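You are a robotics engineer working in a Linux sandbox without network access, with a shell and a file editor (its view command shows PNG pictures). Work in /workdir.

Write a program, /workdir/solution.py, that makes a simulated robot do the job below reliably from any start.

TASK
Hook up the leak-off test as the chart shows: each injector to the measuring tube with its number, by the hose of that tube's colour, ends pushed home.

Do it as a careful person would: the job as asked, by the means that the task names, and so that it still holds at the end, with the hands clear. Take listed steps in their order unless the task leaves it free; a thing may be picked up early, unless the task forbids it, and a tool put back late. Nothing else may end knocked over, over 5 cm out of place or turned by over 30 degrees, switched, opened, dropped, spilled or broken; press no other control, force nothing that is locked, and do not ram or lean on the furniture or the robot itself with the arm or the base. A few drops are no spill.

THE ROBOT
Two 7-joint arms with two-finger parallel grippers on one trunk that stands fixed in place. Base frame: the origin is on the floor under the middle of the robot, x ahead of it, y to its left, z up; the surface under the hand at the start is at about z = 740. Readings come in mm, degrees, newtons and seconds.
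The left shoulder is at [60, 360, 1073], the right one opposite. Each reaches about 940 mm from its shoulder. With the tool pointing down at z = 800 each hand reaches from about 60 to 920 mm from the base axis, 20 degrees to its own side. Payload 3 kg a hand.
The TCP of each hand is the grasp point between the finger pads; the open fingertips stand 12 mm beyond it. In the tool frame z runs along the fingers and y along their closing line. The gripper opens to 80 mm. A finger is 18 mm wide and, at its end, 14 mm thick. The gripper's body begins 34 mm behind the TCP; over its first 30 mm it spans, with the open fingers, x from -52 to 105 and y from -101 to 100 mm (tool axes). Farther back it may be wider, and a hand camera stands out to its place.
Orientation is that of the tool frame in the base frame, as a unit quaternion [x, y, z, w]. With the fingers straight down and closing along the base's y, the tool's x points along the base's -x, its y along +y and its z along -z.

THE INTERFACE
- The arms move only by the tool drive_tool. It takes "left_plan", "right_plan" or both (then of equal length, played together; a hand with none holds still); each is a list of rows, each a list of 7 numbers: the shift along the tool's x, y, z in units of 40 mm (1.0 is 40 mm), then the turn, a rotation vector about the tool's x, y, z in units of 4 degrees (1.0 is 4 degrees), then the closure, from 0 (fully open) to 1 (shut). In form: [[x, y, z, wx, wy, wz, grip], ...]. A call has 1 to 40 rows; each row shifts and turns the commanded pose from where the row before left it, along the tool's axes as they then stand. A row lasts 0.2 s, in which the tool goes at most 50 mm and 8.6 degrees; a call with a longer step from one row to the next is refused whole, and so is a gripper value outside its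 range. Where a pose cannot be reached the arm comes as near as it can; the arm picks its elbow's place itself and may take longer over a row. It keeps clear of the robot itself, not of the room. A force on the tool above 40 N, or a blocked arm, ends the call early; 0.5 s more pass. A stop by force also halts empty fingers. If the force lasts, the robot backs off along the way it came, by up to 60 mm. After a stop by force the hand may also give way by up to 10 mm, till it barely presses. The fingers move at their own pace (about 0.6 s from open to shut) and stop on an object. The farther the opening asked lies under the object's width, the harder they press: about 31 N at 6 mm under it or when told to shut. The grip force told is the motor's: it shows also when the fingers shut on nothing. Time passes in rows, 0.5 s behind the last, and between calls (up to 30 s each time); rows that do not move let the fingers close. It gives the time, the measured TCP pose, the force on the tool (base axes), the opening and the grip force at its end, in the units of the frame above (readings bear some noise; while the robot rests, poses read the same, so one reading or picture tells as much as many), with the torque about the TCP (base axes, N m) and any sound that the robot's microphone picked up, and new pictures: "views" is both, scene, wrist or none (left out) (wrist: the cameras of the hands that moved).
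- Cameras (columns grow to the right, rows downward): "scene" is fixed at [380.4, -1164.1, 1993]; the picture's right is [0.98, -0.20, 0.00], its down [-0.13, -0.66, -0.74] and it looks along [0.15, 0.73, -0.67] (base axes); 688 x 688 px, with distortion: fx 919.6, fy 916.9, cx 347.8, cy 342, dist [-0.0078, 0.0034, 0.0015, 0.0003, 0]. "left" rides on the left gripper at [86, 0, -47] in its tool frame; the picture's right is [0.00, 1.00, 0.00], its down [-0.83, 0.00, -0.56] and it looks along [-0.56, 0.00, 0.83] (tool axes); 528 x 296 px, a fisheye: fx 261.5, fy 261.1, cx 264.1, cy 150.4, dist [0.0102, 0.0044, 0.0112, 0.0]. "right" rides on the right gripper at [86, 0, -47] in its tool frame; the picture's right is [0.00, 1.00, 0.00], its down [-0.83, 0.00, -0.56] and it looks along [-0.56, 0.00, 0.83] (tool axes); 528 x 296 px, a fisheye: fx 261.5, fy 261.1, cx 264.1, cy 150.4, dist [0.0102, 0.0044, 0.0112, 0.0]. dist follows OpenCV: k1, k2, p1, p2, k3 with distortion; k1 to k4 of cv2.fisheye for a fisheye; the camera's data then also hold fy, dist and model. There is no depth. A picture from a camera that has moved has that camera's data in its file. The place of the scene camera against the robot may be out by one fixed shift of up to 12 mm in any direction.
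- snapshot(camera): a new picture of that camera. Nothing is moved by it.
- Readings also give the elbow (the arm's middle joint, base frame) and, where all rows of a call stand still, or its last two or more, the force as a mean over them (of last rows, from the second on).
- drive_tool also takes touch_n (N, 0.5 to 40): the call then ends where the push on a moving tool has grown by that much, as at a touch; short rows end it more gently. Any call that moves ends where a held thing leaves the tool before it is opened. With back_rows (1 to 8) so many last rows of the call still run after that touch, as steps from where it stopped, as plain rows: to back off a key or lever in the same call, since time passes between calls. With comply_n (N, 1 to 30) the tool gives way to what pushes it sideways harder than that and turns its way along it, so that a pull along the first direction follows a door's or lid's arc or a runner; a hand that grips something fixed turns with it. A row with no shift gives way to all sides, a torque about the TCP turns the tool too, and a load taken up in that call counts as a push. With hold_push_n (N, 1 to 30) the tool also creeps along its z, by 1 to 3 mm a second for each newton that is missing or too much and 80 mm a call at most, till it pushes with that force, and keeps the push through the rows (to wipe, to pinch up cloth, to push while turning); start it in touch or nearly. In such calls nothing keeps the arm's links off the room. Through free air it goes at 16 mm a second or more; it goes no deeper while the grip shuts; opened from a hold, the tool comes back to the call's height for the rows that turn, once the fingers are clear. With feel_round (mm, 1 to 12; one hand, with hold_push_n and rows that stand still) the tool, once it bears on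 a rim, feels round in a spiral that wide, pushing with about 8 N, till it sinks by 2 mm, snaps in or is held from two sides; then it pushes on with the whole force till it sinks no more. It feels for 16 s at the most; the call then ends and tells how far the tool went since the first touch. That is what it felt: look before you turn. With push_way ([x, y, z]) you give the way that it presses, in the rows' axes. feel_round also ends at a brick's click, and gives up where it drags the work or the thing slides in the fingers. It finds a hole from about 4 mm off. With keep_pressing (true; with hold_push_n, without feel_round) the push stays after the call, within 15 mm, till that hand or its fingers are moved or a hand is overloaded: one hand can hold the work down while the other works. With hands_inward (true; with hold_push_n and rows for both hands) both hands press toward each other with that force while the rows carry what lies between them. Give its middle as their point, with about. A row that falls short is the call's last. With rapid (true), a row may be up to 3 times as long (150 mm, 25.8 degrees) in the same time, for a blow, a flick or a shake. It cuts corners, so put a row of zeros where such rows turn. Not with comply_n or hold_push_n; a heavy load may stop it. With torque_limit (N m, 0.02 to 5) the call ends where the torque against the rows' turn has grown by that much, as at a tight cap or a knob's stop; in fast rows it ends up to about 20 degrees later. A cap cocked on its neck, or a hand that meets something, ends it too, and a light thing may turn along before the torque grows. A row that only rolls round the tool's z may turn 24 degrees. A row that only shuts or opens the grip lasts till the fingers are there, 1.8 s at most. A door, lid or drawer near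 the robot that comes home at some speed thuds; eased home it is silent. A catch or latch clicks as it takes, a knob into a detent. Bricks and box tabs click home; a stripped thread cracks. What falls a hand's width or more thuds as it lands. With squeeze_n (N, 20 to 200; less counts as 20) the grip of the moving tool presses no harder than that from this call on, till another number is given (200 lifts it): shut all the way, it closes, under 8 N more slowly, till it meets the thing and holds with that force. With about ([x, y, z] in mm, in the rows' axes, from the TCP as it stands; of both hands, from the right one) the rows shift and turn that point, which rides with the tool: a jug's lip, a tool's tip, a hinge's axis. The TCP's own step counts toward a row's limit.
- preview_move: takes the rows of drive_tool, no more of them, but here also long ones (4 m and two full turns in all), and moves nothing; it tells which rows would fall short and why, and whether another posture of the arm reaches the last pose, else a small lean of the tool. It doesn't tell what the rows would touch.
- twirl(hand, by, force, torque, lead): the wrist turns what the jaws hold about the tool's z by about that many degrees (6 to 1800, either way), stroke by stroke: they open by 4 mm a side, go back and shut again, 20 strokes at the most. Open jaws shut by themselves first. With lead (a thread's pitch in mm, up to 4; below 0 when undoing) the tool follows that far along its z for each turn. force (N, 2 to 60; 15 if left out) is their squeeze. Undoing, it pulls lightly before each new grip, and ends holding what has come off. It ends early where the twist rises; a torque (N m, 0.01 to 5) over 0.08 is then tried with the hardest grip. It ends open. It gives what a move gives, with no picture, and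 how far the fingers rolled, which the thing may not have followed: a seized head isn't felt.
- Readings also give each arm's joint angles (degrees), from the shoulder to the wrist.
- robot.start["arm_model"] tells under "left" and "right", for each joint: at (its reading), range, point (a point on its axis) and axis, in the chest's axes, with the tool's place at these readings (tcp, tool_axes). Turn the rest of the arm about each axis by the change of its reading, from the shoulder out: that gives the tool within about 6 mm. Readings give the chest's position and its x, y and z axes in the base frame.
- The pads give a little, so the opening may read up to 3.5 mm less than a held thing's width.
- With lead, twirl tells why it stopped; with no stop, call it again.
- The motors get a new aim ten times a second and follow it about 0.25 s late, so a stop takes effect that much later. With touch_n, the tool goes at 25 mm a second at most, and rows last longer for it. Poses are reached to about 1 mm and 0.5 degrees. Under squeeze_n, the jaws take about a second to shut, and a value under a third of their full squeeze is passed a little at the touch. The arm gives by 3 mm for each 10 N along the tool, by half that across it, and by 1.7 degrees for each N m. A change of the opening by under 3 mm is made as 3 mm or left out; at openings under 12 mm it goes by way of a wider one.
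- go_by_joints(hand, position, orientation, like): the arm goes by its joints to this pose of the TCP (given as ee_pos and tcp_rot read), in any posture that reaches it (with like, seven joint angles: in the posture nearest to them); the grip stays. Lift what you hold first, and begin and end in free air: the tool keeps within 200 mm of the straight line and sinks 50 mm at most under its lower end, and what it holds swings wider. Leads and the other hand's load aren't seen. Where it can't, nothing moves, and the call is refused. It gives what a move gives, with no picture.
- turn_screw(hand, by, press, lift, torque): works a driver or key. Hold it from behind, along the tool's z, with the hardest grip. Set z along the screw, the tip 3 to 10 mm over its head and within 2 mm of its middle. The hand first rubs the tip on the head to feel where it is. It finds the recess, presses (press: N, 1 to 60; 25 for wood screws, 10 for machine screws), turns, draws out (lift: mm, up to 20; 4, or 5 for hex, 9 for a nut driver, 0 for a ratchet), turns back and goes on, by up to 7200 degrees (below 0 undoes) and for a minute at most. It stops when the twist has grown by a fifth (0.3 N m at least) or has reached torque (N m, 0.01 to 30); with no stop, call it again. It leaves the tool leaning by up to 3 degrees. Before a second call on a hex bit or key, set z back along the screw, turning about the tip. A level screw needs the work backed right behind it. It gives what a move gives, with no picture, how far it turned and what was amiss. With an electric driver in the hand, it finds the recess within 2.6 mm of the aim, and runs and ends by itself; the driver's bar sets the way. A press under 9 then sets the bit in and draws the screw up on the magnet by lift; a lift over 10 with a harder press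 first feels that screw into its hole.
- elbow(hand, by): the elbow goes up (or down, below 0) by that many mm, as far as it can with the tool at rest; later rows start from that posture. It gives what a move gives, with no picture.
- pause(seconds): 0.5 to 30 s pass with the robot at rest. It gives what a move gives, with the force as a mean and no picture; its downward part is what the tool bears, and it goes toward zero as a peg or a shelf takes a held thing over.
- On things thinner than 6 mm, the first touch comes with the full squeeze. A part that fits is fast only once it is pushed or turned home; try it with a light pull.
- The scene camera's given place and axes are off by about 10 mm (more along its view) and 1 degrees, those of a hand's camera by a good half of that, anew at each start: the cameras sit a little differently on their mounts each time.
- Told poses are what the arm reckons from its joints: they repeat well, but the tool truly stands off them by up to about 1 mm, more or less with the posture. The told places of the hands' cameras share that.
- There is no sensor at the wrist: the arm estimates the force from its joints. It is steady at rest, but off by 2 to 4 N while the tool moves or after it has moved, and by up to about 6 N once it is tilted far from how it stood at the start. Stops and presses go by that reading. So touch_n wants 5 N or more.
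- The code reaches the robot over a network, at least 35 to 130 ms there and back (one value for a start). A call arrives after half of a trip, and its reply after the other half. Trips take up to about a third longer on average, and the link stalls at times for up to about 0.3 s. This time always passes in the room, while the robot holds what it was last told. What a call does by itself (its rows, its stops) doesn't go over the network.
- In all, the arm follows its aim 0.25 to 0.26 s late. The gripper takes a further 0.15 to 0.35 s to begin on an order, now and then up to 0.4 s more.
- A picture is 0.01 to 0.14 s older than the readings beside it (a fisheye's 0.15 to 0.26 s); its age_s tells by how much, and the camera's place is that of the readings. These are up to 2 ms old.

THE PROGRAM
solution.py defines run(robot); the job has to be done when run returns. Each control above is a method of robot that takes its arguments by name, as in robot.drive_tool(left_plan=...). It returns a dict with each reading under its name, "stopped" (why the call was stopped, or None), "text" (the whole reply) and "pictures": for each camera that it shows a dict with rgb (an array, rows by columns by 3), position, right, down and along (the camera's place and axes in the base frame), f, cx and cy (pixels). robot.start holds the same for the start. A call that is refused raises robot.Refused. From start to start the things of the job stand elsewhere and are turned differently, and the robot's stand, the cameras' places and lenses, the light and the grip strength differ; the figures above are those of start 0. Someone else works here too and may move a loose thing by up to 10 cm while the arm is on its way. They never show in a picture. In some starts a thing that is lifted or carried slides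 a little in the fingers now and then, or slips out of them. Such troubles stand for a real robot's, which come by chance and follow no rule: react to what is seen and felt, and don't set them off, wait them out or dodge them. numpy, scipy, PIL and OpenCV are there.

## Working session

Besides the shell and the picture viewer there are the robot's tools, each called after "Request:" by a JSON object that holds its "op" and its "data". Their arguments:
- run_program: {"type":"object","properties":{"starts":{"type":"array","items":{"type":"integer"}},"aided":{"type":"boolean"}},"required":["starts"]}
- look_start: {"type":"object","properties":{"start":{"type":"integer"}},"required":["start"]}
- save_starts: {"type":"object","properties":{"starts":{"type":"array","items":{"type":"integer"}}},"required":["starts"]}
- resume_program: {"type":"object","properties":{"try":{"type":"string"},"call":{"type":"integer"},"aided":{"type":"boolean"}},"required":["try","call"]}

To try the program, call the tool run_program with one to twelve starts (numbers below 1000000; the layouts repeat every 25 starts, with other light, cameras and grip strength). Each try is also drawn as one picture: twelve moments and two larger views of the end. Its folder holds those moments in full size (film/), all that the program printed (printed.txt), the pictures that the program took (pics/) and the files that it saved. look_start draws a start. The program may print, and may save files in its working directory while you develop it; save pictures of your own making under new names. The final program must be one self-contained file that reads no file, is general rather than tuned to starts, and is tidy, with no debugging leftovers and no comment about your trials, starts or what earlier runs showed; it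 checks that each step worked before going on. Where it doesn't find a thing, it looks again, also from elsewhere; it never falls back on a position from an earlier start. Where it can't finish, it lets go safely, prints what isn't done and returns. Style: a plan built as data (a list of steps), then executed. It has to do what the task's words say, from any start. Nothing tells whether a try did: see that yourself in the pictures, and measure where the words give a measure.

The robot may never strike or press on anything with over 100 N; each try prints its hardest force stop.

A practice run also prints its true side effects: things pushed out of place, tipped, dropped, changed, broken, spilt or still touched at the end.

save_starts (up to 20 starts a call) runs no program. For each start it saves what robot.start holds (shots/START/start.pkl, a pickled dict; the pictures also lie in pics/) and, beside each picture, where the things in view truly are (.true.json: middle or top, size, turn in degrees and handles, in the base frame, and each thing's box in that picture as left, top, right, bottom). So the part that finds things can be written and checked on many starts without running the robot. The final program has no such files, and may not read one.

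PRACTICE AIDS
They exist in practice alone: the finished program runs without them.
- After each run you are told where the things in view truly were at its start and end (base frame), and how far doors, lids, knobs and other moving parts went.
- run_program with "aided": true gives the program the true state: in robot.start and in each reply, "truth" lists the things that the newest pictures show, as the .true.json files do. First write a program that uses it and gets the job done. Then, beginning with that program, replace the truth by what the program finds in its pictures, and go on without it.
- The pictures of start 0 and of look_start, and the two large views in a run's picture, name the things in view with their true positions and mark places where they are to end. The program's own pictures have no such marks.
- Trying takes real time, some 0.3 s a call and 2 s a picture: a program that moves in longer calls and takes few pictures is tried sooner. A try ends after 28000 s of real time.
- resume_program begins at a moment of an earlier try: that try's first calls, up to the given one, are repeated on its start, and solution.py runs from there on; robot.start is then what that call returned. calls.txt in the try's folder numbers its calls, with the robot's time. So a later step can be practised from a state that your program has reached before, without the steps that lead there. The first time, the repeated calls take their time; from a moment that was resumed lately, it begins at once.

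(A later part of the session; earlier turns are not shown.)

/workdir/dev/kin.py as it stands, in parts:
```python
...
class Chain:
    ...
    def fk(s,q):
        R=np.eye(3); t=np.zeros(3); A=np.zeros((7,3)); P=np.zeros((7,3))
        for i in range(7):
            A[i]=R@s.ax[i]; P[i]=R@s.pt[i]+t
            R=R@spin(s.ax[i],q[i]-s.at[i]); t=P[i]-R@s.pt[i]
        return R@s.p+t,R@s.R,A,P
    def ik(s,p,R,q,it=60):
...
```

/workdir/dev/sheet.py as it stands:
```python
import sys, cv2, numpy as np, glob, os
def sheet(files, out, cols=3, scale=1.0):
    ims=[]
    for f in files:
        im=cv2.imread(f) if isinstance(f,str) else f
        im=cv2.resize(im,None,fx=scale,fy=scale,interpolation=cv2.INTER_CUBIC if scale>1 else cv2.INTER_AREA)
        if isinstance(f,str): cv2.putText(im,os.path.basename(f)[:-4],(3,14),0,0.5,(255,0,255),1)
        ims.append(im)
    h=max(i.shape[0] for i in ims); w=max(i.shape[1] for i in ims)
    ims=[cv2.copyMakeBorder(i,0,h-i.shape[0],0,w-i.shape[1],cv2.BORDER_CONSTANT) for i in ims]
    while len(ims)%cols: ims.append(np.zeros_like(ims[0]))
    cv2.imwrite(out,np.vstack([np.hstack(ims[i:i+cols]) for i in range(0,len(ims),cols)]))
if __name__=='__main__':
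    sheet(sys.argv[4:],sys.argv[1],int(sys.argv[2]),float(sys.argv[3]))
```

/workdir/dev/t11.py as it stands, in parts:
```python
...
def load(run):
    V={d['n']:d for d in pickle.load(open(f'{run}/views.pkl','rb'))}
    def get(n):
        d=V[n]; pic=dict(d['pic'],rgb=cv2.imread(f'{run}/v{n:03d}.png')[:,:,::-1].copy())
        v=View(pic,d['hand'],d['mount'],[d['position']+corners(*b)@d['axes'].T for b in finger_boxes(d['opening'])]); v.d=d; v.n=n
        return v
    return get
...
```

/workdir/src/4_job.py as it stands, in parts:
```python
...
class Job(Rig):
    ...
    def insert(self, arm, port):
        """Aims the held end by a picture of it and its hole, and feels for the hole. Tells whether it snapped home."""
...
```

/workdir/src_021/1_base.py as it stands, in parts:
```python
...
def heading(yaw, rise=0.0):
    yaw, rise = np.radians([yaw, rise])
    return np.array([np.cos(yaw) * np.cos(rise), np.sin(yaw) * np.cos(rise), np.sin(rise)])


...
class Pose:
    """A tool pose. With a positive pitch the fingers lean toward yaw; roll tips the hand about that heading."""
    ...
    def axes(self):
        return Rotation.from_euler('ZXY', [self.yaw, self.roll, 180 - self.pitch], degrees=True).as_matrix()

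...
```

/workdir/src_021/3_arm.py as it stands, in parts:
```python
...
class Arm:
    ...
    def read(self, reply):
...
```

```bash
cd /workdir && cat src/4_job.py
```

```text
# ---------------------------------------------------------------- the job

PLUGGING_YAW = {'tube': 180.0, 'injector': -45.0}
LEANS = ((0, 0), (0, 12), (0, 20), (-18, 12), (18, 12), (-18, 20), (18, 20))    # skew and pitch of a grip on the bench
HOIST_YAWS = (80.0, -10.0, 35.0)
PROBES = ((0, 0), (2, 0), (-2, 0), (4, 0), (-4, 0), (0, 2), (0, -2), (6, 0), (-6, 0))


class Job(Rig):
    def __init__(self, robot):
        super().__init__(robot)
        self.rows, self.ports = [], {}
        self.tried = []
        self.misses = 0

    def stand_aside(self, *arms):
        rests = {arm: arm.facing(690, 560, 1030, 0, 45) for arm in arms}
        self.move({arm: arm.over_to(rest) for arm, rest in rests.items()}, tolerance=80)
        for arm, rest in rests.items():
            if abs(arm.swivel) > 25:
                self.go_upright(arm, rest)

    # ---- the kit

    def survey(self):
        """Finds the two rows of ports, and calibrates each hand camera on the row at its side."""
        sightings = []

        def sight(arm, pose):
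            if arm.slack(pose) > 0:
                view = self.look_from(arm, arm.over_to(pose))
                sightings.append((view, dark_dots(view.rgb)))

        for kind, arm in (('tube', self.right), ('injector', self.left)):
            self.stand_aside(self.other(arm))
            for x, aside, z, pitch in ((650, 50, 990, 10), (650, -50, 990, 10), (690, 0, 960, 20), (660, 130, 970, 15),
                                       (660, -130, 970, 15), (600, 0, 1000, 25), (720, 0, 1000, 5)):
                sight(arm, Pose(np.array([x, 140 * arm.side + aside, z]), 0, pitch))
                row = agreed_row(sightings, kind)
                if row:
                    break
            else:
                raise Setback(f'the {kind} ports were not found')
            for x, aside, z, yaw, pitch in ((-75, -60, 960, 35, 15), (-70, 0, 935, 0, 30), (-75, 60, 960, -35, 15),
                                            (-70, 0, 1000, 0, -15), (-150, 0, 950, 0, 5),
                                            (-90, -110 * arm.side, 965, -20 * arm.side, 18)):
                sight(arm, Pose(row.centre * (1, 1, 0) + (x, aside, z), yaw, pitch))
        self.rows, mounts, counts = adjust(sightings, [agreed_row(sightings, kind) for kind in SPACING])
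        if min(counts.values()) < 14:
            raise Setback('too few ports were seen to calibrate the cameras')
        for arm in self.arms:
            arm.mount = mounts[arm.hand]
        self.number_ports(tube_colours([view for view, _ in sightings], self.rows[0]))

    def number_ports(self, colours):
        """As on the chart, both rows count outward from where they meet."""
        self.middle = np.mean([row.centre for row in self.rows], axis=0)
        for row in self.rows:
            order = np.argsort(np.linalg.norm(row.mouths - self.middle, axis=1))
            for number, i in enumerate(order, 1):
                colour = colours[i] if row.kind == 'tube' else self.ports['tube', number].colour
                self.ports[row.kind, number] = Port(row.kind, number, row.mouths[i], row.yaw, colour)

    def pair(self, number):
        return [self.ports[kind, number] for kind in SPACING]

    def hooked(self, number):
        return bool(self.ports) and all(port.done for port in self.pair(number))

    def clearance(self, pose):
        """The least distance between the kit and the hand in this pose."""
        return min(row.clearance(pose.position + HAND @ pose.axes.T) for row in self.rows)

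    def intrusion(self, pose):
        """How far the hand in this pose reaches in among the hoses that are hooked up."""
        sides = [port.mouth[1] for port in self.ports.values() if self.hooked(port.number)]
        if not sides:
            return 0.0
        x, y, z = (pose.position + HAND @ pose.axes.T).T
        depths = np.min([x - self.middle[0] + 200, y - min(sides) + 40, max(sides) + 40 - y, 950 - z], axis=0)
        return max(depths.max(), 0.0)

    def look_over(self, x, y, pitch):
        """A picture of each half of the bench, from above."""
        self.move({arm: arm.over_to(Pose(self.middle * (1, 1, 0) + (x, y + 230 * arm.side, CRUISE), 0, pitch))
                   for arm in self.arms}, tolerance=80)
        for arm in self.arms:
            self.jaws(arm, 80.0)
        return [self.look(arm) for arm in self.arms]

    # ---- getting a hose off the bench

    def best_hold(self, pieces, arms, near=None):
        """The cost, arm, tool pose and piece of the safest grip on one of these pieces of hose."""
        def doubt(piece):
            return (400 * piece.clutter + 80 * (1 - piece.score) + (piece.centre[2] - BENCH)
                    + 80 * sum(gap(piece.centre, spot) < 25 for spot in self.tried)
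                    + (0.0 if near is None else 0.2 * gap(piece.centre, near)))

        holds = []
        for piece, arm, turn, (skew, pitch) in itertools.product(sorted(pieces, key=doubt)[:150], arms, (0, 180), LEANS):
            lowest = BENCH + 0.6 + heading(pitch)[:2] @ (12, 9)
            pose = Pose(piece.centre, piece.yaw + turn + skew, pitch).at_height(max(piece.centre[2] + 4, lowest))
            slack = min(arm.slack(pose), arm.slack(pose.at_height(CRUISE)))
            if slack > 10 and (room := self.clearance(pose)) > 8:
                cost = (doubt(piece) + self.intrusion(pose) - min(room, 30) - min(slack, 60) / 3 + pitch + abs(skew)
                        + abs(wrap(pose.yaw + 80 * arm.side)) / 5 - arm.side * pose.position[1] / 30)
                holds.append((cost, arm, pose, piece))
        return min(holds, key=lambda hold: hold[0], default=(np.inf, None, None, None))

    def search(self, colour):
        """The arm and the pose by which the hose may be gripped, judging from afar."""
        middle = np.array([self.middle[0] - 140, self.middle[1], BENCH + HOSE_RADIUS])
        holds = []
        for lookout in ((-140, 0, -25), (-200, 100, -15), (-200, -100, -15), (-100, 0, -25)):
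            views = self.look_over(*lookout)
            pieces = [piece for view in views for piece in find_pieces([view], colour, middle, (220, 640), pitch=1.5)]
            holds.append(self.best_hold(pieces, self.arms))
            if holds[-1][0] < 90:
                break
        _, arm, pose, _ = min(holds, key=lambda hold: hold[0])
        if not arm:
            raise Setback(f'no part of the {colour} hose lies open to a grip')
        return arm, pose

    def examine(self, arm, colour, rough):
        """The pose by which to grip the hose, measured in pictures from close above it."""
        views = []
        for ahead, aside, up in ((15, -35, 100), (15, 35, 100), (-25, 0, 90)):
            pose = Pose(rough.position + frame(rough.yaw) @ (ahead, aside, up), rough.yaw, -15)
            while self.clearance(pose) < 20 or self.intrusion(pose) > self.intrusion(rough) + 15:
                pose = pose.shifted(10 * Z)
            rise = [level.at_height(max(arm.position[2], pose.position[2])) for level in (arm.pose, pose)]
            views.append(self.look_from(arm, rise + [pose] if views else arm.over_to(pose)))
        for heights in ((0, 4, 8), range(12, 70, 4)):
            levels = [rough.at_height(BENCH + HOSE_RADIUS + height).position for height in heights]
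            pieces = [piece for level in levels for piece in find_pieces(views, colour, level, (90, 90))]
            cost, _, pose, piece = self.best_hold(pieces, [arm], rough.position)
            if cost < 200:
                return pose
        self.tried.append(rough.position)
        raise Setback(f'the {colour} hose cannot be gripped where it was seen')

    def pick(self, colour):
        arm, rough = self.search(colour)
        self.stand_aside(self.other(arm))
        pose = self.examine(arm, colour, rough)
        self.tried.append(pose.position)
        self.jaws(arm, 19.0)
        height = max(arm.position[2], pose.position[2] + 70)
        self.move({arm: [arm.pose.at_height(height), pose.at_height(height)]}, step=30)
        self.raise_elbow(arm)
        self.move({arm: [pose.shifted(14 * Z)]}, step=25)
        self.drive({arm: [pose.shifted(arm.lag)]}, step=4, touch_n=12)
        if arm.position[2] < pose.position[2] + 3:
            self.jaws(arm, 0.0)
        if not arm.loaded or arm.opening > 2 * HOSE_RADIUS + 1:
            self.jaws(arm, 19.0)
            self.move({arm: [arm.pose.shifted(20 * Z), arm.pose.at_height(CRUISE)]}, step=25)
            raise Setback(f'the grip missed the {colour} hose')
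        top = self.hoist_pose(arm)
        outward = max(arm.side * (pose.position[1] - top.position[1]), 0) * arm.side * Y
        self.move({arm: [arm.pose.shifted(260 * Z), top.shifted(outward)]}, step=20, turn=5)

    def lift(self, number):
        """Gets the hose into a hand, with both of its ends out of their ports."""
        for port in self.pair(number):
            if port.done:
                self.unplug(port)
        if not any(arm.loaded for arm in self.arms):
            self.pick(self.pair(number)[0].colour)

    # ---- taking the ends in the air

    def hoist_pose(self, arm, yaw=80.0):
        return arm.facing(min(self.middle[0] - 150, 615), 70, HOIST, 28, yaw)

    def at_rest(self, arm, colour, view):
        """Takes picture after picture until the hose has stopped swinging; returns the last one."""
        for seconds in (0.5, 1.7, 1.7, 3.1, 3.1, 3.1, 4.4, 4.4, 4.4, 5.8):
            self.call('pause', seconds=seconds)
            before, view = view, self.look(arm)
            moved = np.sum(abs(view.paint[colour] - before.paint[colour]) > 0.6)
            self.note('moved', moved)
            if moved < 60:
                break
        return view

    def watch(self, taker, colour, poses, count, *space):
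        """Looks from pose after pose, until that many pictures in a row agree on ends that hang still."""
        views = []
        for pose in (pose for pose in poses if taker.slack(pose) > 10):
            view = self.look_from(taker, [pose], step=36)
            views = views[1 - count:] + [view if views else self.at_rest(taker, colour, view)]
            if len(views) == count:
                ends = [end for end in dangling_ends(views, colour, *space) if end.score > 0.8]
                if ends:
                    return ends
        raise Setback(f'no dangling end of the {colour} hose is seen')

    def spot_end(self, taker, holder, colour):
        """The dangling end nearest to the taker, found from afar and then measured from close by."""
        places = [holder.position * (1, 1, 0) + (ahead, 370 * taker.side, z) for ahead, z in
                  ((-50, 1110), (45, 1150), (140, 1100), (30, 1060), (-60, 1080), (50, 1180), (140, 1080))]
        poses = [Pose(place, bearing(holder.position - place), 48) for place in places]
        ends = self.watch(taker, colour, poses, 3, holder.position - 355 * Z, (160, 170, 165), 6)
        rough = max(ends, key=lambda end: taker.side * end.centre[1]).centre
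        poses = [viewing_pose(rough, -taker.side * yaw) for yaw in (45, 71, 97, 122, 85, 50, 80, 110, 65)]
        self.move({taker: [viewing_pose(rough, -taker.side * 80).shifted(80 * taker.side * Y)]}, tolerance=80)
        return min(self.watch(taker, colour, poses, 4, rough, (45, 45, 60), 3), key=lambda end: gap(end.centre, rough))

    def gauge(self, arm, view):
        """Measures how far along the held end lies in the fingers; returns how far to the side it shows."""
        end = arm.held.moved(arm.axes, arm.position)
        offset = held_offset(view, end)
        arm.held = replace(arm.held, centre=arm.held.centre + offset @ end.axis * arm.held.axis)
        if not -4 < (arm.held.centre - GRIP.centre) @ GRIP.axis < 6:
            arm.held = None
        return offset @ arm.axes[:, 1]

    def take(self, taker, holder, colour):
        """Grips a dangling end by its sleeve, with the hand leaning back from the hose above it."""
        self.jaws(taker, 80.0)
        end = self.spot_end(taker, holder, colour)
        self.raise_elbow(taker)
        poses = [taking_pose(end, -taker.side * yaw) for yaw in range(70, 131, 10)]
        for pose in sorted(poses, key=lambda pose: abs(abs(pose.yaw) - 88) + abs(pose.roll) + 8 * max(52 - pose.pitch, 0)):
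            path = [viewing_pose(end.centre, pose.yaw)] + [pose.shifted(-back * heading(pose.yaw)) for back in (60, 35, 0)]
            if pose.pitch > 41 and taker.wrist_bend(pose) > 0.42 and self.reaches(taker, path):
                break
        else:
            raise Setback(f'the dangling {colour} end points the wrong way')
        self.jaws(taker, 42.0)
        self.move({taker: path[:-1]}, step=24, turn=6)
        self.move({taker: [pose.shifted(taker.lag)]}, step=12)
        held = end.moved(taker.axes.T, -taker.position @ taker.axes)
        self.jaws(taker, 0.0)
        if taker.on_sleeve:
            taker.held = replace(held, centre=held.centre * (1, 0, 1), axis=unit(held.axis * (1, 0, 1)))
            self.gauge(taker, self.look(taker))
        if not taker.held:
            self.jaws(taker, 42.0)
            self.move({taker: [pose.shifted(-110 * heading(pose.yaw))]}, step=20)
            raise Setback(f'the dangling {colour} end was missed')

    def take_ends(self, number):
        """Changes grips until each hand holds an end fit for plugging."""
        for _ in range(2):
            holder = max(self.arms, key=lambda arm: (arm.held is not None, arm.loaded))
            taker = self.other(holder)
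            if taker.held:
                return
            top = self.hoist_pose(holder)
            if taker.loaded:
                beside = self.hoist_pose(taker).shifted(-60 * Z)
                self.move({holder: holder.over_to(top), taker: taker.over_to(beside)}, step=22, turn=6)
                self.jaws(taker, 60.0)
                self.move({taker: [beside.shifted(20 * Z), beside.shifted(200 * taker.side * Y + 40 * X)]}, step=25)
            else:
                self.stand_aside(taker)
            top = self.hoist_pose(holder, HOIST_YAWS[self.misses % len(HOIST_YAWS)])
            self.move({holder: holder.over_to(top)}, step=22, turn=6)
            self.misses += 1
            self.take(taker, holder, self.pair(number)[0].colour)
            self.misses = 0

    # ---- plugging

    def arm_for(self, port):
        return self.right if port.kind == 'tube' else self.left

    def push(self, arm, port, spot):
        """Pushes the held end in at this spot by stages, and rocks it if it binds. Tells whether it got in."""
        held, yaw = arm.held, arm.pose.yaw
        up = np.cross(heading(yaw + 90), port.inward)

        def pose(depth, tilt=0.0):
            axis = heading(tilt)[:2] @ (port.inward, up)
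            return pose_for(End(port.colour, spot + depth * port.inward - (HALF + TIP) * axis, axis), yaw, held)

        self.move({arm: [pose(-4)]}, step=10)
        lag, unloaded, self.sounds = arm.lag, arm.force, ''
        for depth in range(6, 30, 2):
            self.drive({arm: [pose(depth).shifted(lag)]}, step=2.5)
            short, force = (pose(TIP).position - arm.position) @ port.inward, (unloaded - arm.force) @ port.inward
            self.note(short, force)
            if force > 15 and short > TIP - 2.8:
                self.move({arm: [pose(-4)]}, step=6)
                return False
            if 'snap' in self.sounds or force > 24 or not arm.held:
                break
        for tilt in (3, -3, -6, 0, 6, 11, 5, -1):
            if 'snap' not in self.sounds and arm.held:
                self.drive({arm: [pose(depth, tilt).shifted(lag)]}, step=2, turn=2)
                self.note('rock', tilt, (pose(TIP, tilt).position - arm.position) @ port.inward, (unloaded - arm.force) @ port.inward)
        return True

    def note(self, *a):
        pass

    def insert(self, arm, port):
        """Aims the held end by a picture of it and its hole, and feels for the hole. Tells whether it snapped home."""
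        view, aside = self.look(arm), arm.axes[:, 1]
        shown, hole, spot = self.gauge(arm, view), hole_offset(view, port), port.mouth
        if hole is not None:
            spot = spot + hole @ port.inward * port.inward + (hole @ aside - shown) * aside
        self.note('aim', arm.held, spot - port.mouth, hole is not None)
        for probe in PROBES:
            if not arm.held:
                break
            if self.push(arm, port, spot + np.dot(probe, (np.cross(aside, port.inward), aside))):
                return 'snap' in self.sounds
        return False

    def plug(self, kind, number):
        port = self.ports[kind, number]
        arm = self.arm_for(port)
        if not arm.held:
            raise Setback(f'the end for {kind} {number} is not held')
        before = pose_for(port.seat, port.yaw + PLUGGING_YAW[kind], arm.held).shifted(-58 * port.inward)
        waiting = self.left.facing(self.middle[0] - 130, self.ports['tube', number].mouth[1] + 300, 1030, 30, 60)
        if kind == 'tube':
            above = Pose(before.position * (1, 1, 0) + (-90, 0, 1060), 130)
            self.move({self.left: [waiting.shifted(80 * Z - 60 * Y), waiting], arm: [above, before.at_height(980)]}, step=24, turn=6)
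        else:
            self.move({arm: [before.shifted(30 * Z - 50 * X)]}, step=20, turn=5)
        self.move({arm: [before]}, step=16, turn=5)
        if not self.insert(arm, port):
            arm.held = None
            self.move({arm: [before]}, step=6, turn=3)
            self.move({arm: [before.at_height(980) if kind == 'tube' else waiting]}, step=16, turn=5)
            raise Setback(f'the end did not snap into {kind} {number}')
        port.done = True
        self.drive({arm: [replace(arm.pose, position=arm.position + port.inward)]}, step=4)
        self.jaws(arm, 23.0)
        view = self.look_from(arm, [arm.backed(50)], step=15)
        self.note('seated', likeness(view, port.seat, 2.5))
        self.move({arm: [arm.backed(60)]}, step=25)
        self.stand_aside(arm)

    def unplug(self, port):
        """Pulls a seated end out, so that the other end of its hose can be taken in the air."""
        arm = self.arm_for(port)
        home = pose_for(port.seat, port.yaw + PLUGGING_YAW[port.kind])
        self.jaws(arm, 25.0)
        self.move({arm: arm.over_to(home.shifted(-100 * home.axes[:, 2]))})
        self.move({arm: [home.shifted(-15 * home.axes[:, 2])]}, step=15)
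        self.drive({arm: [home.shifted(arm.lag)]}, step=3, touch_n=12)
        self.jaws(arm, 0.0)
        port.done = False
        if arm.on_sleeve:
            self.move({arm: [home.shifted(-20 * port.inward), home.shifted(-45 * port.inward)]}, step=3)
            arm.held = replace(GRIP, colour=port.colour) if arm.on_sleeve else None
        else:
            self.jaws(arm, 25.0)
            self.move({arm: [arm.backed(100)]}, step=15)

    def inspect(self):
        """Checks that every end that was plugged is still in its port."""
        views = []
        for lookout in ((-150, 0, 10), (-190, 70, 15), (-190, -70, 15)):
            views += self.look_over(*lookout)
            self.note([round(max(likeness(view, port.seat, 2.5) for view in views), 2) for port in self.ports.values() if port.done])
            missing = [port for port in self.ports.values()
                       if port.done and max(likeness(view, port.seat, 2.5) for view in views) < 0.4]
            if not missing:
                return
        for port in missing:
            port.done = False
        raise Setback(f'an end came out again: {missing[0]}')

    def let_go(self, arm):
        """Lays whatever the hand holds on the bench, and takes the hand clear."""
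        try:
            if arm.loaded:
                self.move({arm: arm.over_to(arm.facing(self.middle[0] - 170, 200, BENCH + 80, 0))}, step=20, turn=5)
        finally:
            self.jaws(arm, 60.0)
        self.stand_aside(arm)


# ---------------------------------------------------------------- the plan

@dataclass
class Stage:
    """Steps that are run in their order, and again from the first one until the goal is met."""
    goal: object
    steps: list
    attempts: int


def make_plan(job):
    plan = [Stage(lambda: bool(job.ports), [(job.survey,)], 2)]
    for number in (1, 2, 3, 4):
        steps = [(job.lift, number), (job.take_ends, number), (job.plug, 'tube', number),
                 (job.plug, 'injector', number), (job.inspect,)]
        plan.append(Stage(lambda number=number: job.hooked(number), steps, 8))
    return plan


def attempt(steps):
    try:
        for action, *arguments in steps:
            action(*arguments)
    except Setback as setback:
        print('Setback:', setback)


def run(robot):
    job = Job(robot)
    plan = make_plan(job)
    while stage := next((stage for stage in plan if stage.attempts and not stage.goal()), None):
        stage.attempts -= 1
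        attempt(stage.steps)
        if not (stage.attempts or stage.goal()):
            for arm in sorted(job.arms, key=lambda arm: arm.loaded):
                attempt([(job.let_go, arm)])
            if not job.ports:
                break
    for arm in job.arms:
        attempt([(job.let_go, arm)])
    for port in job.ports.values():
        if not port.done:
            print('Not done:', port)
    if not job.ports:
        print('Not done: the kit was not found, no hose is hooked up')
```

```bash
cd /workdir && cat dev/debug.py dev/lg.sh dev/pushes.sh dev/load.py; ls dev runs; nproc
```

```text
# ======== debug wrapper (dev builds only)
import time as _time, pickle as _pickle, traceback as _tb
_LOG = open('log.txt', 'w'); _S = {'t': 0, 'n': 0, 'truth': None, 'views': []}
def _f(v):
    if isinstance(v, End): return f"End({v.colour[:1]} {np.round(v.centre,1).tolist()} {np.round(v.axis*100).astype(int).tolist()} s{v.score:.2f})"
    if isinstance(v, Piece): return f"Pc(z{v.centre[2]:.0f} s{v.score:.2f} c{v.clutter:.2f})"
    if isinstance(v, Pose): return f"P({np.round(v.position).astype(int).tolist()} {v.yaw:.0f} {v.pitch:.0f} {v.roll:.0f})"
    if isinstance(v, Arm): return v.hand[0].upper()
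    if isinstance(v, View): return f"v{v.n}"
    if isinstance(v, Port): return f"{v.kind[0]}{v.number}"
    if isinstance(v, np.ndarray): return str(np.round(v, 1).tolist())
    if isinstance(v, (list, tuple)): return '[' + ' '.join(_f(x) for x in v) + ']'
    if isinstance(v, float): return f'{v:.2f}'
    return str(v)
def say(*a): print(f"#{_S['n']} {_S['t']:.0f}s", *[_f(x) for x in a], file=_LOG, flush=True)
def _things():
    T = _S['truth'] or []
    return T.get('things', T) if isinstance(T, dict) else T
class _Proxy:
    def __init__(s, robot): s._r = robot; s.start = robot.start; s.Refused = robot.Refused
    def __getattr__(s, name):
        def call(**kw):
            r = getattr(s._r, name)(**kw); _S['n'] += 1
            _S['t'] = r.get('time_s', _S['t'])
            if r.get('truth'): _S['truth'] = r['truth']
            extra = [l for l in r['text'].split('\n') if l and not l.startswith(('time_s', 'left_', 'right_', 'chest', 'left joints', 'right joints', 'pictures', 'truth', 'stops so far'))]
            if name == 'elbow': say('   elbow', kw['hand'][0], np.round(_S['last'].get(kw['hand'] + '_joint angles', [0])[2:3]), np.round(r[kw['hand'] + '_joint angles']).astype(int))
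            if name == 'preview_move':
                if 'every row' not in r['text']: say('   preview', r['text'][:200])
                return r
            if name not in ('snapshot', 'elbow') and (extra or r['stopped']) and extra != ['heard: snap']: say('   !!', ''.join(k[0].upper() for k in kw if 'plan' in k), str(extra)[:260])
            _S['last'] = {**_S.get('last', {}), **r}
            return r
        return call
def _trace(cls, name, enter=True):
    if not hasattr(cls, name): return
    f = getattr(cls, name)
    def g(self, *a, **k):
        if enter: say(name, *a)
        try: r = f(self, *a, **k)
        except Setback as e:
            if not getattr(e, 'told', 0): say('  XX', name, str(e)[:100]); e.told = 1
            raise
        if r is not None: say('  ->', name, r)
        return r
    setattr(cls, name, g)
for _n in ('pick', 'plug', 'unplug', 'let_go', 'park'): _trace(Job, _n)
for _n in ('survey', 'best_hold', 'take', 'take_ends', 'lift', 'inspect'): _trace(Job, _n, False)
Job.note = lambda self, *a: say('    ', *a)
_take = Job.take
def _take2(self, taker, holder, colour):
    _take(self, taker, holder, colour); say('   took', taker, taker.pose, np.round(_S['last'][taker.hand + '_joint angles']).astype(int))
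Job.take = _take2
_de = dangling_ends
def dangling_ends(views, colour, middle, reach, step):
    r = _de(views, colour, middle, reach, step)
    T = [t for t in _things() if t['name'] == colour + ' hose end' and t['centre'][2] < 1300]
    say('   ends', views, [e if step < 5 else (e.centre.round(), e.score) for e in r[:2]], *(['true', [(np.array(t['centre']), t['tilt']) for t in T]] if T else [])); return r
_gauge = Job.gauge
def _gauge2(self, arm, view):
    was = arm.held; r = _gauge(self, arm, view)
    E = [t for t in _things() if t['name'] == was.colour + ' hose end']
    B = np.array([GRIP.axis, Y, np.cross(GRIP.axis, Y)])
    t = min(E, key=lambda t: gap(t['centre'], arm.position)) if E else None
    say('   gauge', arm, 'was', B @ (was.centre - GRIP.centre), f'{np.degrees(np.arctan2(was.axis[2], was.axis[0])) - 32:.0f}deg', 'now', B @ (arm.held.centre - GRIP.centre) if arm.held else None, 'y', float(r),
        *(['true', B @ ((np.array(t['centre']) - arm.position) @ arm.axes - GRIP.centre), 'tilt', t['tilt']] if t else []), 'grip', _S['last'][arm.hand + '_grasp_force'], float(arm.opening))
    return r
Job.gauge = _gauge2
_attempt = attempt
class _Enough(Exception): pass
def attempt(steps):
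    try:
        for action, *arguments in steps: action(*arguments)
    except Setback as setback:
        print('Setback:', f"#{_S['n']}", str(setback)[:70]); _S['set'] = _S.get('set', 0) + 1
        if _S['set'] >= MAX_SETBACKS: raise _Enough()
MAX_SETBACKS = 6
_look = Rig.look
def _look2(self, arm):
    v = _look(self, arm); v.n = _S['n']
    _S['views'].append(dict(n=v.n, hand=arm.hand, position=arm.position, axes=arm.axes, opening=arm.opening, mount=arm.mount, pose=(arm.pose.position, arm.pose.yaw, arm.pose.pitch), truth=_things(), pic={k: x for k, x in _S['last']['pictures'][arm.hand].items() if k != 'rgb'}))
    cv2.imwrite(f'v{v.n:03d}.png', v.rgb[:, :, ::-1])
    return v
Rig.look = _look2
_drive = Rig.drive
def _drive2(self, paths, *a, **k):
    r = _drive(self, paths, *a, **k)
    for arm, path in paths.items():
        e = arm.position - path[-1].position
        if k.get('step', 9) > 2.6 and (r or np.linalg.norm(e) > 4.5 or np.linalg.norm(arm.force) > 11): say('     drive', arm, path[-1], 'err', e, 'F', arm.force, 'o', float(arm.opening), np.round(_S['last'][arm.hand + '_joint angles']).astype(int))
    return r
Rig.drive = _drive2
_jaws = Rig.jaws
def _jaws2(self, arm, g):
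    _jaws(self, arm, g)
    if g == 0 and arm.position[2] < 900: say('     shut', arm, arm.pose, 'z', float(arm.position[2]), 'F', arm.force, 'o', float(arm.opening))
Rig.jaws = _jaws2
_np = Job.number_ports
def _np2(self, c):
    _np(self, c); say('kit', [(r.centre, float(r.yaw)) for r in self.rows], [a.mount for a in self.arms], c)
Job.number_ports = _np2
_run = run
def run(robot):
    t = _time.time()
    try: _run(_Proxy(robot))
    except _Enough: print('ENOUGH')
    except Exception: print(_tb.format_exc()[-400:])
    _pickle.dump(_S['views'], open('views.pkl', 'wb'))
    print('calls', _S['n'], 'pics', len(_S['views']), 'sim', _S['t'], 'real', round(_time.time() - t))
#!/bin/bash
awk -v a=${2:-0} -v b=${3:-9999} '{n=substr($1,2)+0; if(n>=a&&n<=b) print}' /workdir/runs/$1/log.txt | sed -E 's/\.0([],])/\1/g; s/, /,/g; s/ [0-9]+s +/ /; s/([0-9]\.[0-9])[0-9]( |$)/\1\2/g' | awk '{ if (NF==3 && $2 ~ /^-?[0-9.]+$/) printf "(%s,%s)", $2, $3; else print }' | cut -c1-${4:-200}
#!/bin/bash
for d in /workdir/runs/$1_start*; do echo == $(basename $d); /workdir/dev/lg.sh $(basename $d) 0 9999 3000 | awk '/ plug (tube|injector)/{p=$3 $4} / gauge /{g=$0; sub(/.* now /,"",g); sub(/ grip.*/,"",g)} / aim /{a=$(NF-1); printf "%s %s %s | %s ", $1, substr(p,1,1) substr(p,length(p)), g, a; getline; s=$0; sub(/#.*/,"",s); n=gsub(/\(/,"(",s); t=$0; sub(/^[^#]*/,"",t); print n, substr(s,1,22) ".." substr(s,length(s)-21), t}' | cut -c1-200; done
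import sys,pickle,json,time; sys.path.insert(0,'/workdir/dev')
from sheet import sheet
import glob
exec('\n\n'.join(open(f).read() for f in sorted(glob.glob('/workdir/src/*.py'))))
import re
def load(run):
    V={}
    for d in pickle.load(open(f'{run}/views.pkl','rb')):
        V[d['n']]=d
    def get(n):
        d=V[n]; pic=dict(d['pic'],rgb=cv2.imread(f'{run}/v{n:03d}.png')[:,:,::-1].copy())
        v=View(pic,d['hand'],d['mount'],[d['position']+corners(*b)@d['axes'].T for b in finger_boxes(d['opening'])]); v.d=d; v.n=n
        return v
    get.V=V
    line=[l for l in open(f'{run}/log.txt') if ' kit ' in l][-1]
    x=[float(a) for a in re.findall(r'-?\d+\.\d+',line)]
    class R: start=pickle.load(open('/workdir/shots/0/start.pkl','rb'))
    job=Job(R); job.rows=[Row('tube',np.array(x[:3]),x[3]),Row('injector',np.array(x[4:7]),x[7])]; job.number_ports(['green','yellow','blue','red'])
    return get,job
def tends(d,colour):
    T=d['truth'] or []
    hose=[np.array(c) for t in T if t['name']==colour+' hose' for c in t['corners']]; out=[]
    for t in T:
        if t['name']==colour+' hose end':
            c=np.array(t['centre']); h=min(hose,key=lambda p:gap(p,c)) if hose else c+Z
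            out.append((c,unit(c-h) if gap(h,c)<30 else None,t['tilt']))
    return out
dev:
build.sh
cam.py
debug.py
e1.py
e2.py
e3.py
e4.py
e5.py
e6.py
exp.sh
explib.py
fake.py
kin.py
lg.sh
lib0.py
load.py
mont.py
ov.sh
pushes.sh
sheet.py
t1.py
t10.py
t11.py
t12.py
t13.py
t14.py
t15.py
t16.py
t17.py
t18.py
t19.py
t2.py
t20.py
t21.py
t22.py
t23.py
t24.py
t25.py
t26.py
t27.py
t28.py
t29.py
t3.py
t30.py
t31.py
t32.py
t33.py
t34.py
t35.py
t36.py
t4.py
t5.py
t6.py
t7.py
t8.py
t9.py
top.py
vs.sh

runs:
002_start1
004_start0
005_start0
005_start1
005_start21
005_start22
005_start3
005_start9
006_start0
007_start0
008_start0
009_start0
010_start0
010_start13
010_start3
010_start9
011_start0
012_start0
013_start0
014_start0
014_start13
014_start16
014_start22
014_start3
014_start9
015_start3
016_start9
017_start0
018_start0
019_start0
019_start13
019_start16
019_start22
019_start3
019_start9
020_start0
020_start13
020_start16
020_start22
020_start3
020_start9
021_start0
021_start13
021_start16
021_start22
021_start3
021_start9
022_start3
023_start3
024_start3
2
```

View /workdir/start0/pics/000_scene.png

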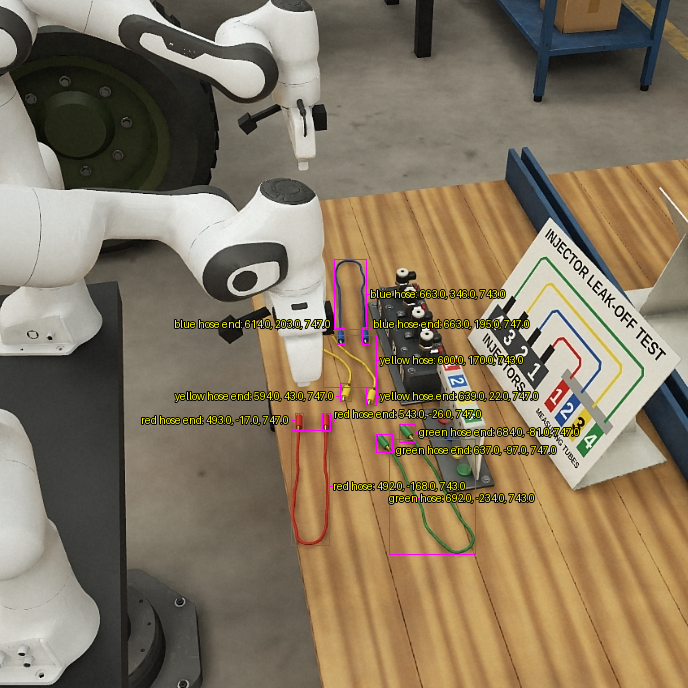

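```bash
cd /workdir && ls runs/021_start3 | grep -v '^v[0-9]' ; for s in 0 3 9 13 16 22; do echo == $s; cat runs/021_start$s/printed.txt; done; cat dev/e6.py; cat dev/fake.py
```

```text
calls.txt
film
film.png
log.txt
pics
printed.txt
solution.py
views.pkl
== 0
Setback: #303 the dangling yellow end points the wrong way
Setback: #488 the dangling green end was missed
calls 561 pics 166 sim 813.2 real 1182
== 3
Setback: #133 the end did not snap into tube 1
Setback: #202 a hand did not get where it was sent
calls 613 pics 158 sim 900.0 real 1359
== 9
calls 547 pics 148 sim 747.5 real 1133
== 13
Setback: #104 the dangling red end points the wrong way
calls 514 pics 150 sim 723.1 real 1064
== 16
Setback: #475 the end did not snap into tube 4
calls 552 pics 156 sim 774.3 real 1159
== 22
Setback: #106 the dangling red end points the wrong way
Setback: #283 the end did not snap into injector 2
Setback: #368 the end did not snap into injector 2
calls 709 pics 195 sim 1031.8 real 1551
def experiment(job, robot):
    known(job, 3); r = job.right
    def show(tag):
        job.look(r); say(tag, r.pose, [(t['centre'], t['yaw']) for t in _things() if t['name'] == 'red hose end' and t['centre'][2] < 1200], [sorted(t['corners'], key=lambda c: c[2])[0] for t in _things() if t['name'] == 'red hose'])
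    show('start')
    for k in range(4): job.call('pause', seconds=2); show('wait')
    for yaw in (105, 113, 122):
        job.move({r: [viewing_pose(np.array([623., 4, 957]), yaw)]}); show(yaw); job.call('pause', seconds=3); show('wait')
    scene(robot); job.look(job.left)
    job.jaws(r, 42); show('42')
    for k in range(3): job.call('pause', seconds=2); show('wait')
# kinematic fake robot: min-norm IK, no physics; perception is replaced
import sys,pickle,json,glob; sys.path.insert(0,'/workdir/dev')
from kin import Chain
exec('\n\n'.join(open(f).read() for f in sorted(glob.glob('/workdir/src/*.py'))))
class Fake:
    class Refused(Exception): pass
    def __init__(s,n):
        s.start=pickle.load(open(f'/workdir/shots/{n}/start.pkl','rb')); s.t=0; s.log=[]; s.elb=0; s.where=''; s.bad=[]
        s.ch={h:Chain(s.start,h) for h in('left','right')}; s.q={h:c.at.copy() for h,c in s.ch.items()}
        s.cmd={h:s.ch[h].fk(s.q[h])[:2] for h in s.q}; s.op={h:80.0 for h in s.q}; s.margin=np.full(7,99.); s.maxsw=0
    def J(s,h):
        x,Q,A,P=s.ch[h].fk(s.q[h]); return x,Q,np.vstack([np.cross(A,x-P).T/300,A.T])
    def go(s,h,p,R):
        c=s.ch[h]
        for k in range(25):
            x,Q,J=s.J(h); e=np.concatenate([(p-x)/300,Rotation.from_matrix(R@Q.T).as_rotvec()])
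            if np.linalg.norm(e)<3e-4: break
            d=J.T@np.linalg.solve(J@J.T+1e-4*np.eye(6),e); d*=min(1,0.06/abs(d).max())
            s.q[h]=np.clip(s.q[h]+d,c.lim[:,0],c.lim[:,1])
        m=np.degrees(np.minimum(s.q[h]-c.lim[:,0],c.lim[:,1]-s.q[h])); s.margin=np.minimum(s.margin,m); s.maxsw=max(s.maxsw,abs(np.degrees(s.q[h][2])))
        if np.linalg.norm(e)>5e-3 or m.min()<0.5:
            if not s.bad or s.bad[-1][:2]!=(s.where,h[0]): s.bad.append((s.where,h[0],p.astype(int).tolist(),np.degrees(s.q[h]).astype(int).tolist(),int(np.linalg.norm(e)*300)))
            s.cmd[h]=c.fk(s.q[h])[:2] if np.linalg.norm(e)>5e-3 else s.cmd[h]
    def reply(s):
        r=dict(text='heard: snap' if s.where.startswith('push') else '',stopped=None,time_s=s.t)
        for h in s.q:
            p,R=s.ch[h].fk(s.q[h])[:2]
            r.update({h+'_ee_pos':p,h+'_tcp_rot':Rotation.from_matrix(R).as_quat(),h+'_force':np.zeros(3),h+'_opening':s.op[h],h+'_joint angles':np.degrees(s.q[h])})
        return r
    def drive_tool(s,left_plan=None,right_plan=None,**k):
        for h,plan in(('left',left_plan),('right',right_plan)):
            for row in plan or []:
                assert s.where=='preview' or np.linalg.norm(row[:3])*40<=50 and np.linalg.norm(row[3:6])*4<=8.6,(s.where,row)
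                p,R=s.cmd[h]; s.cmd[h]=p+R@np.array(row[:3])*40,R@Rotation.from_rotvec(np.array(row[3:6])*4,degrees=True).as_matrix()
                s.go(h,*s.cmd[h]); o=80*(1-row[6])
                if o>0: s.op[h]=o
                elif s.op[h]>15: s.op[h]=3.5 if s.cmd[h][0][2]<800 else 12.8
            if plan and len(plan)>3 and len(sys.argv)>2 and h[0] in sys.argv[2]:
                p,R=s.cmd[h]; y,r,t=Rotation.from_matrix(R).as_euler('ZXY',degrees=True); print(s.where[:11],h[0],*np.array([*p,y,wrap(180-t),r]).round().astype(int),'|',*np.degrees(s.q[h]).round().astype(int))
        s.t+=0.2*len(left_plan or right_plan)+0.6; return s.reply()
    def elbow(s,hand,by):
        s.elb+=1; s.t+=2; last=None
        for k in range(300):
            x,Q,J=s.J(hand); n=np.linalg.svd(J)[2][-1]; c=s.ch[hand]
            z=[c.fk(s.q[hand]+w*0.02*n)[3][3,2] for w in(-1,0,1)]
            if np.argmax(z)==1: break
            q=s.q[hand]+(np.argmax(z)-1)*0.02*n
            if (q<c.lim[:,0]).any() or (q>c.lim[:,1]).any(): break
            s.q[hand]=q; s.go(hand,*s.cmd[hand])
        if len(sys.argv)>2 and hand[0] in sys.argv[2]: print('  elbow',*np.degrees(s.q[hand]).round().astype(int))
        return s.reply()
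    def preview_move(s,**k):
        import copy as C
        f=C.copy(s); f.q=dict(s.q); f.cmd=dict(s.cmd); f.op=dict(s.op); f.bad=[]; f.where='preview'; f.drive_tool(**k)
        return dict(text='no' if f.bad else 'every row is in reach')
    def go_by_joints(s,hand,position,orientation,like):
        s.byj=getattr(s,'byj',0)+1; s.t+=3; s.cmd[hand]=np.array(position),Rotation.from_quat(orientation).as_matrix(); s.q[hand]=s.ch[hand].ik(*s.cmd[hand],np.radians(like))[0]; return s.reply()
    def pause(s,seconds): s.t+=seconds; return s.reply()
def trial(n,seed):
    rng=np.random.default_rng(seed); F=Fake(n); G=globals()
    T=json.load(open(glob.glob(f'/workdir/shots/{n}/pics/*scene*.true.json')[0])); T=T.get('things',T) if isinstance(T,dict) else T
    hoses={t['name'].split()[0]:np.array(t['corners'],float) for t in T if t['name'].endswith(' hose')}
    m=np.vstack(list(hoses.values())).mean(0); x=744. if m[0]<610 else 794.; y=float(np.clip(m[1],-100,100))-131
    rows=[Row('tube',np.array([x,y,875.])),Row('injector',np.array([x+6,y+275,865.]))]
    class V: rgb=None
    def look(self,arm): F.t+=0.2; job[0]=self; v=V(); v.arm=arm; return v
    job=[None]; Rig.look=look; Job.at_rest=lambda s,a,c,v:v
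    G['dark_dots']=lambda rgb:[]; G['agreed_row']=lambda s,kind:(rows[kind!='tube'] if len(s)>(1 if kind=='tube' else 9) else None)
    G['adjust']=lambda s,r:(rows,dict(left=np.zeros(6),right=np.zeros(6)),dict(a=99)); G['tube_colours']=lambda v,r:COLOURS[::-1][:2]+('blue','red')
    def pieces(views,colour,middle,reach,pitch=1):
        H=hoses[colour]; out=[]
        for a,b in zip(H[:-1],H[1:]):
            c=(a+b)/2
            for c in [a*w+b*(1-w) for w in (0.2,0.5,0.8)]:
              if (abs(c-middle)[:2]<reach).all() and c[2]>735 and abs(middle[2]-742.5)<1: out.append(Piece(c*(1,1,0)+742.5*Z,bearing(b-a)%180,0.9,0.05*rng.random()))
        return out
    G['find_pieces']=pieces
    def ends(views,colour,middle,reach,step):
        a=views[-1].arm; o=job[0].other(a)
        c=middle if step<5 else o.position*(1,1,0)+(rng.normal()*20,a.side*rng.uniform(-20,85),rng.uniform(940,975) if o.held else rng.uniform(950,1220))
        return [End(colour,c,heading(rng.uniform(0,360),-90+(rng.uniform(0,14) if rng.random()<0.8 else rng.uniform(25,48))),1.0)]
    G['dangling_ends']=ends; G['held_offset']=lambda v,e:np.zeros(3); G['hole_offset']=lambda v,p:None; G['likeness']=lambda *a:1.0
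    for name in('survey','look_over','examine','pick','spot_end','take','take_ends','plug','push','stand_aside','let_go'):
        f=ORIG.setdefault(name,getattr(Job,name))
        def g(self,*a,f=f,name=name,**k):
            w=F.where; F.where=name+(str(a) if name=='plug' else '')
            try: return f(self,*a,**k)
            finally: F.where=w
        setattr(Job,name,g)
    run(F); print(n,'t',round(F.t),'elbows',F.elb,'byj',getattr(F,'byj',0),'max j3',round(F.maxsw),'margins',F.margin.round().astype(int).tolist(),*['\n     '+str(b) for b in F.bad[:6]])
ORIG={}
for n in eval(sys.argv[1]): trial(n,n)
```

```bash
cd /workdir && cat dev/kin.py | head -40; cat > dev/t37.py <<'E'
import sys,pickle,glob; sys.path.insert(0,'/workdir/dev')
from kin import Chain
exec('\n\n'.join(open(f).read() for f in sorted(glob.glob('/workdir/src/*.py'))))
S=pickle.load(open('/workdir/shots/3/start.pkl','rb'))
for h,side in(('right',-1),('left',1)):
    c=Chain(S,h); P0=np.array([605.,0,957])
    for pitch,back,up in((22,80,55),(32,80,45),(40,85,30),(58,5,0)):
        out=[]
        for yaw in(35,45,60,80,97,105,113,122,130):
            p=Pose(P0-back*heading(-side*yaw)+up*Z,-side*yaw,pitch)
            q=c.ik(p.position,p.axes,np.radians([0,20,0,105,0,60,-45]))[0]
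            x,Q,A,P=c.fk(q)
            w=p.position-207*p.axes[:,2]
            # wrist centre (j5,j6)
            a5,p5,a6,p6=A[4],P[4],A[5],P[5]
            t=np.linalg.lstsq(np.stack([a5,-a6],1),p6-p5,rcond=None)[0]; wc=p5+t[0]*a5
            d=lambda v:np.hypot(*(v-P0)[:2])
            out.append(f"{yaw}:{d(w):.0f}/{d(wc+100*a6):.0f}/{d(wc-100*a6):.0f} j5={np.degrees(q[4]):.0f}")
        print(h[0],pitch,' '.join(out))
E
python3 dev/t37.py
```

```text
import numpy as np
from scipy.spatial.transform import Rotation as Rot
def spin(a,t):
    K=np.array([[0,-a[2],a[1]],[a[2],0,-a[0]],[-a[1],a[0],0]])
    return np.eye(3)+np.sin(t)*K+(1-np.cos(t))*K@K
class Chain:
    def __init__(s,start,hand):
        m=start['arm_model'][hand]; o=np.array(start['chest position'])
        s.at=np.radians(m['at']); s.lim=np.radians(m['range']); s.pt=np.array(m['point'])+o
        s.ax=np.array(m['axis']); s.ax/=np.linalg.norm(s.ax,axis=1)[:,None]
        s.p=np.array(m['tcp'])+o; s.R=Rot.from_matrix(np.array(m['tool_axes']).T).as_matrix()
    def fk(s,q):
        R=np.eye(3); t=np.zeros(3); A=np.zeros((7,3)); P=np.zeros((7,3))
        for i in range(7):
            A[i]=R@s.ax[i]; P[i]=R@s.pt[i]+t
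            R=R@spin(s.ax[i],q[i]-s.at[i]); t=P[i]-R@s.pt[i]
        return R@s.p+t,R@s.R,A,P
    def ik(s,p,R,q,it=60):
        q=np.array(q,float); mid=s.lim.mean(1); half=(s.lim[:,1]-s.lim[:,0])/2
        for k in range(it):
            x,Q,A,P=s.fk(q)
            e=np.concatenate([(p-x)/300,Rot.from_matrix(R@Q.T).as_rotvec()])
            J=np.vstack([np.cross(A,x-P).T/300,A.T])
            Ji=J.T@np.linalg.inv(J@J.T+1e-3*np.eye(6))
            m=half-abs(q-mid); g=-np.sign(q-mid)*np.exp(-np.maximum(m,0)/0.2)
            d=Ji@e+((np.eye(7)-Ji@J)@g*0.3 if k<it-8 else 0)
            q=np.clip(q+d*min(1,0.4/max(abs(d).max(),1e-9)),s.lim[:,0],s.lim[:,1])
        m=np.degrees(half-abs(q-mid))
        return q,(m.min() if np.linalg.norm(e)<3e-3 else -np.linalg.norm(e)*300),P
r 22 35:158/257/262 j5=1 45:158/234/275 j5=11 60:158/195/281 j5=21 80:158/147/276 j5=25 97:158/114/267 j5=22 105:158/100/262 j5=20 113:158/88/257 j5=17 122:158/74/251 j5=14 130:158/63/245 j5=11
r 32 35:190/278/286 j5=3 45:190/232/302 j5=32 60:190/181/299 j5=45 80:190/141/289 j5=42 97:190/118/281 j5=35 105:190/110/277 j5=31 113:190/102/273 j5=27 122:190/95/269 j5=22 130:190/89/265 j5=18
r 40 35:218/227/319 j5=63 45:218/175/310 j5=80 60:218/158/305 j5=72 80:218/143/298 j5=57 97:218/134/293 j5=45 105:218/131/290 j5=39 113:218/128/288 j5=34 122:218/125/285 j5=28 130:218/122/283 j5=23
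r 58 35:181/243/251 j5=9 45:181/119/214 j5=144 60:181/114/220 j5=116 80:181/110/234 j5=84 97:181/112/237 j5=65 105:181/112/237 j5=57 113:181/113/238 j5=50 122:181/113/238 j5=43 130:181/112/237 j5=37
l 22 35:158/262/257 j5=1 45:158/275/234 j5=11 60:158/281/195 j5=21 80:158/276/147 j5=25 97:158/267/114 j5=22 105:158/262/100 j5=20 113:158/257/87 j5=17 122:158/251/74 j5=14 130:158/245/63 j5=11
l 32 35:190/287/278 j5=3 45:190/302/232 j5=32 60:190/299/181 j5=45 80:190/289/141 j5=42 97:190/281/118 j5=35 105:190/277/110 j5=31 113:190/273/102 j5=27 122:190/269/95 j5=22 130:190/265/89 j5=18
l 40 35:218/319/226 j5=63 45:218/310/175 j5=80 60:218/305/158 j5=72 80:218/298/143 j5=57 97:218/293/134 j5=45 105:218/290/131 j5=39 113:218/288/128 j5=34 122:218/285/125 j5=28 130:218/283/123 j5=23
l 58 35:181/251/243 j5=9 45:181/214/120 j5=144 60:181/220/114 j5=116 80:181/234/111 j5=84 97:181/237/112 j5=65 105:181/237/113 j5=57 113:181/238/113 j5=50 122:181/238/113 j5=43 130:181/237/112 j5=37
```

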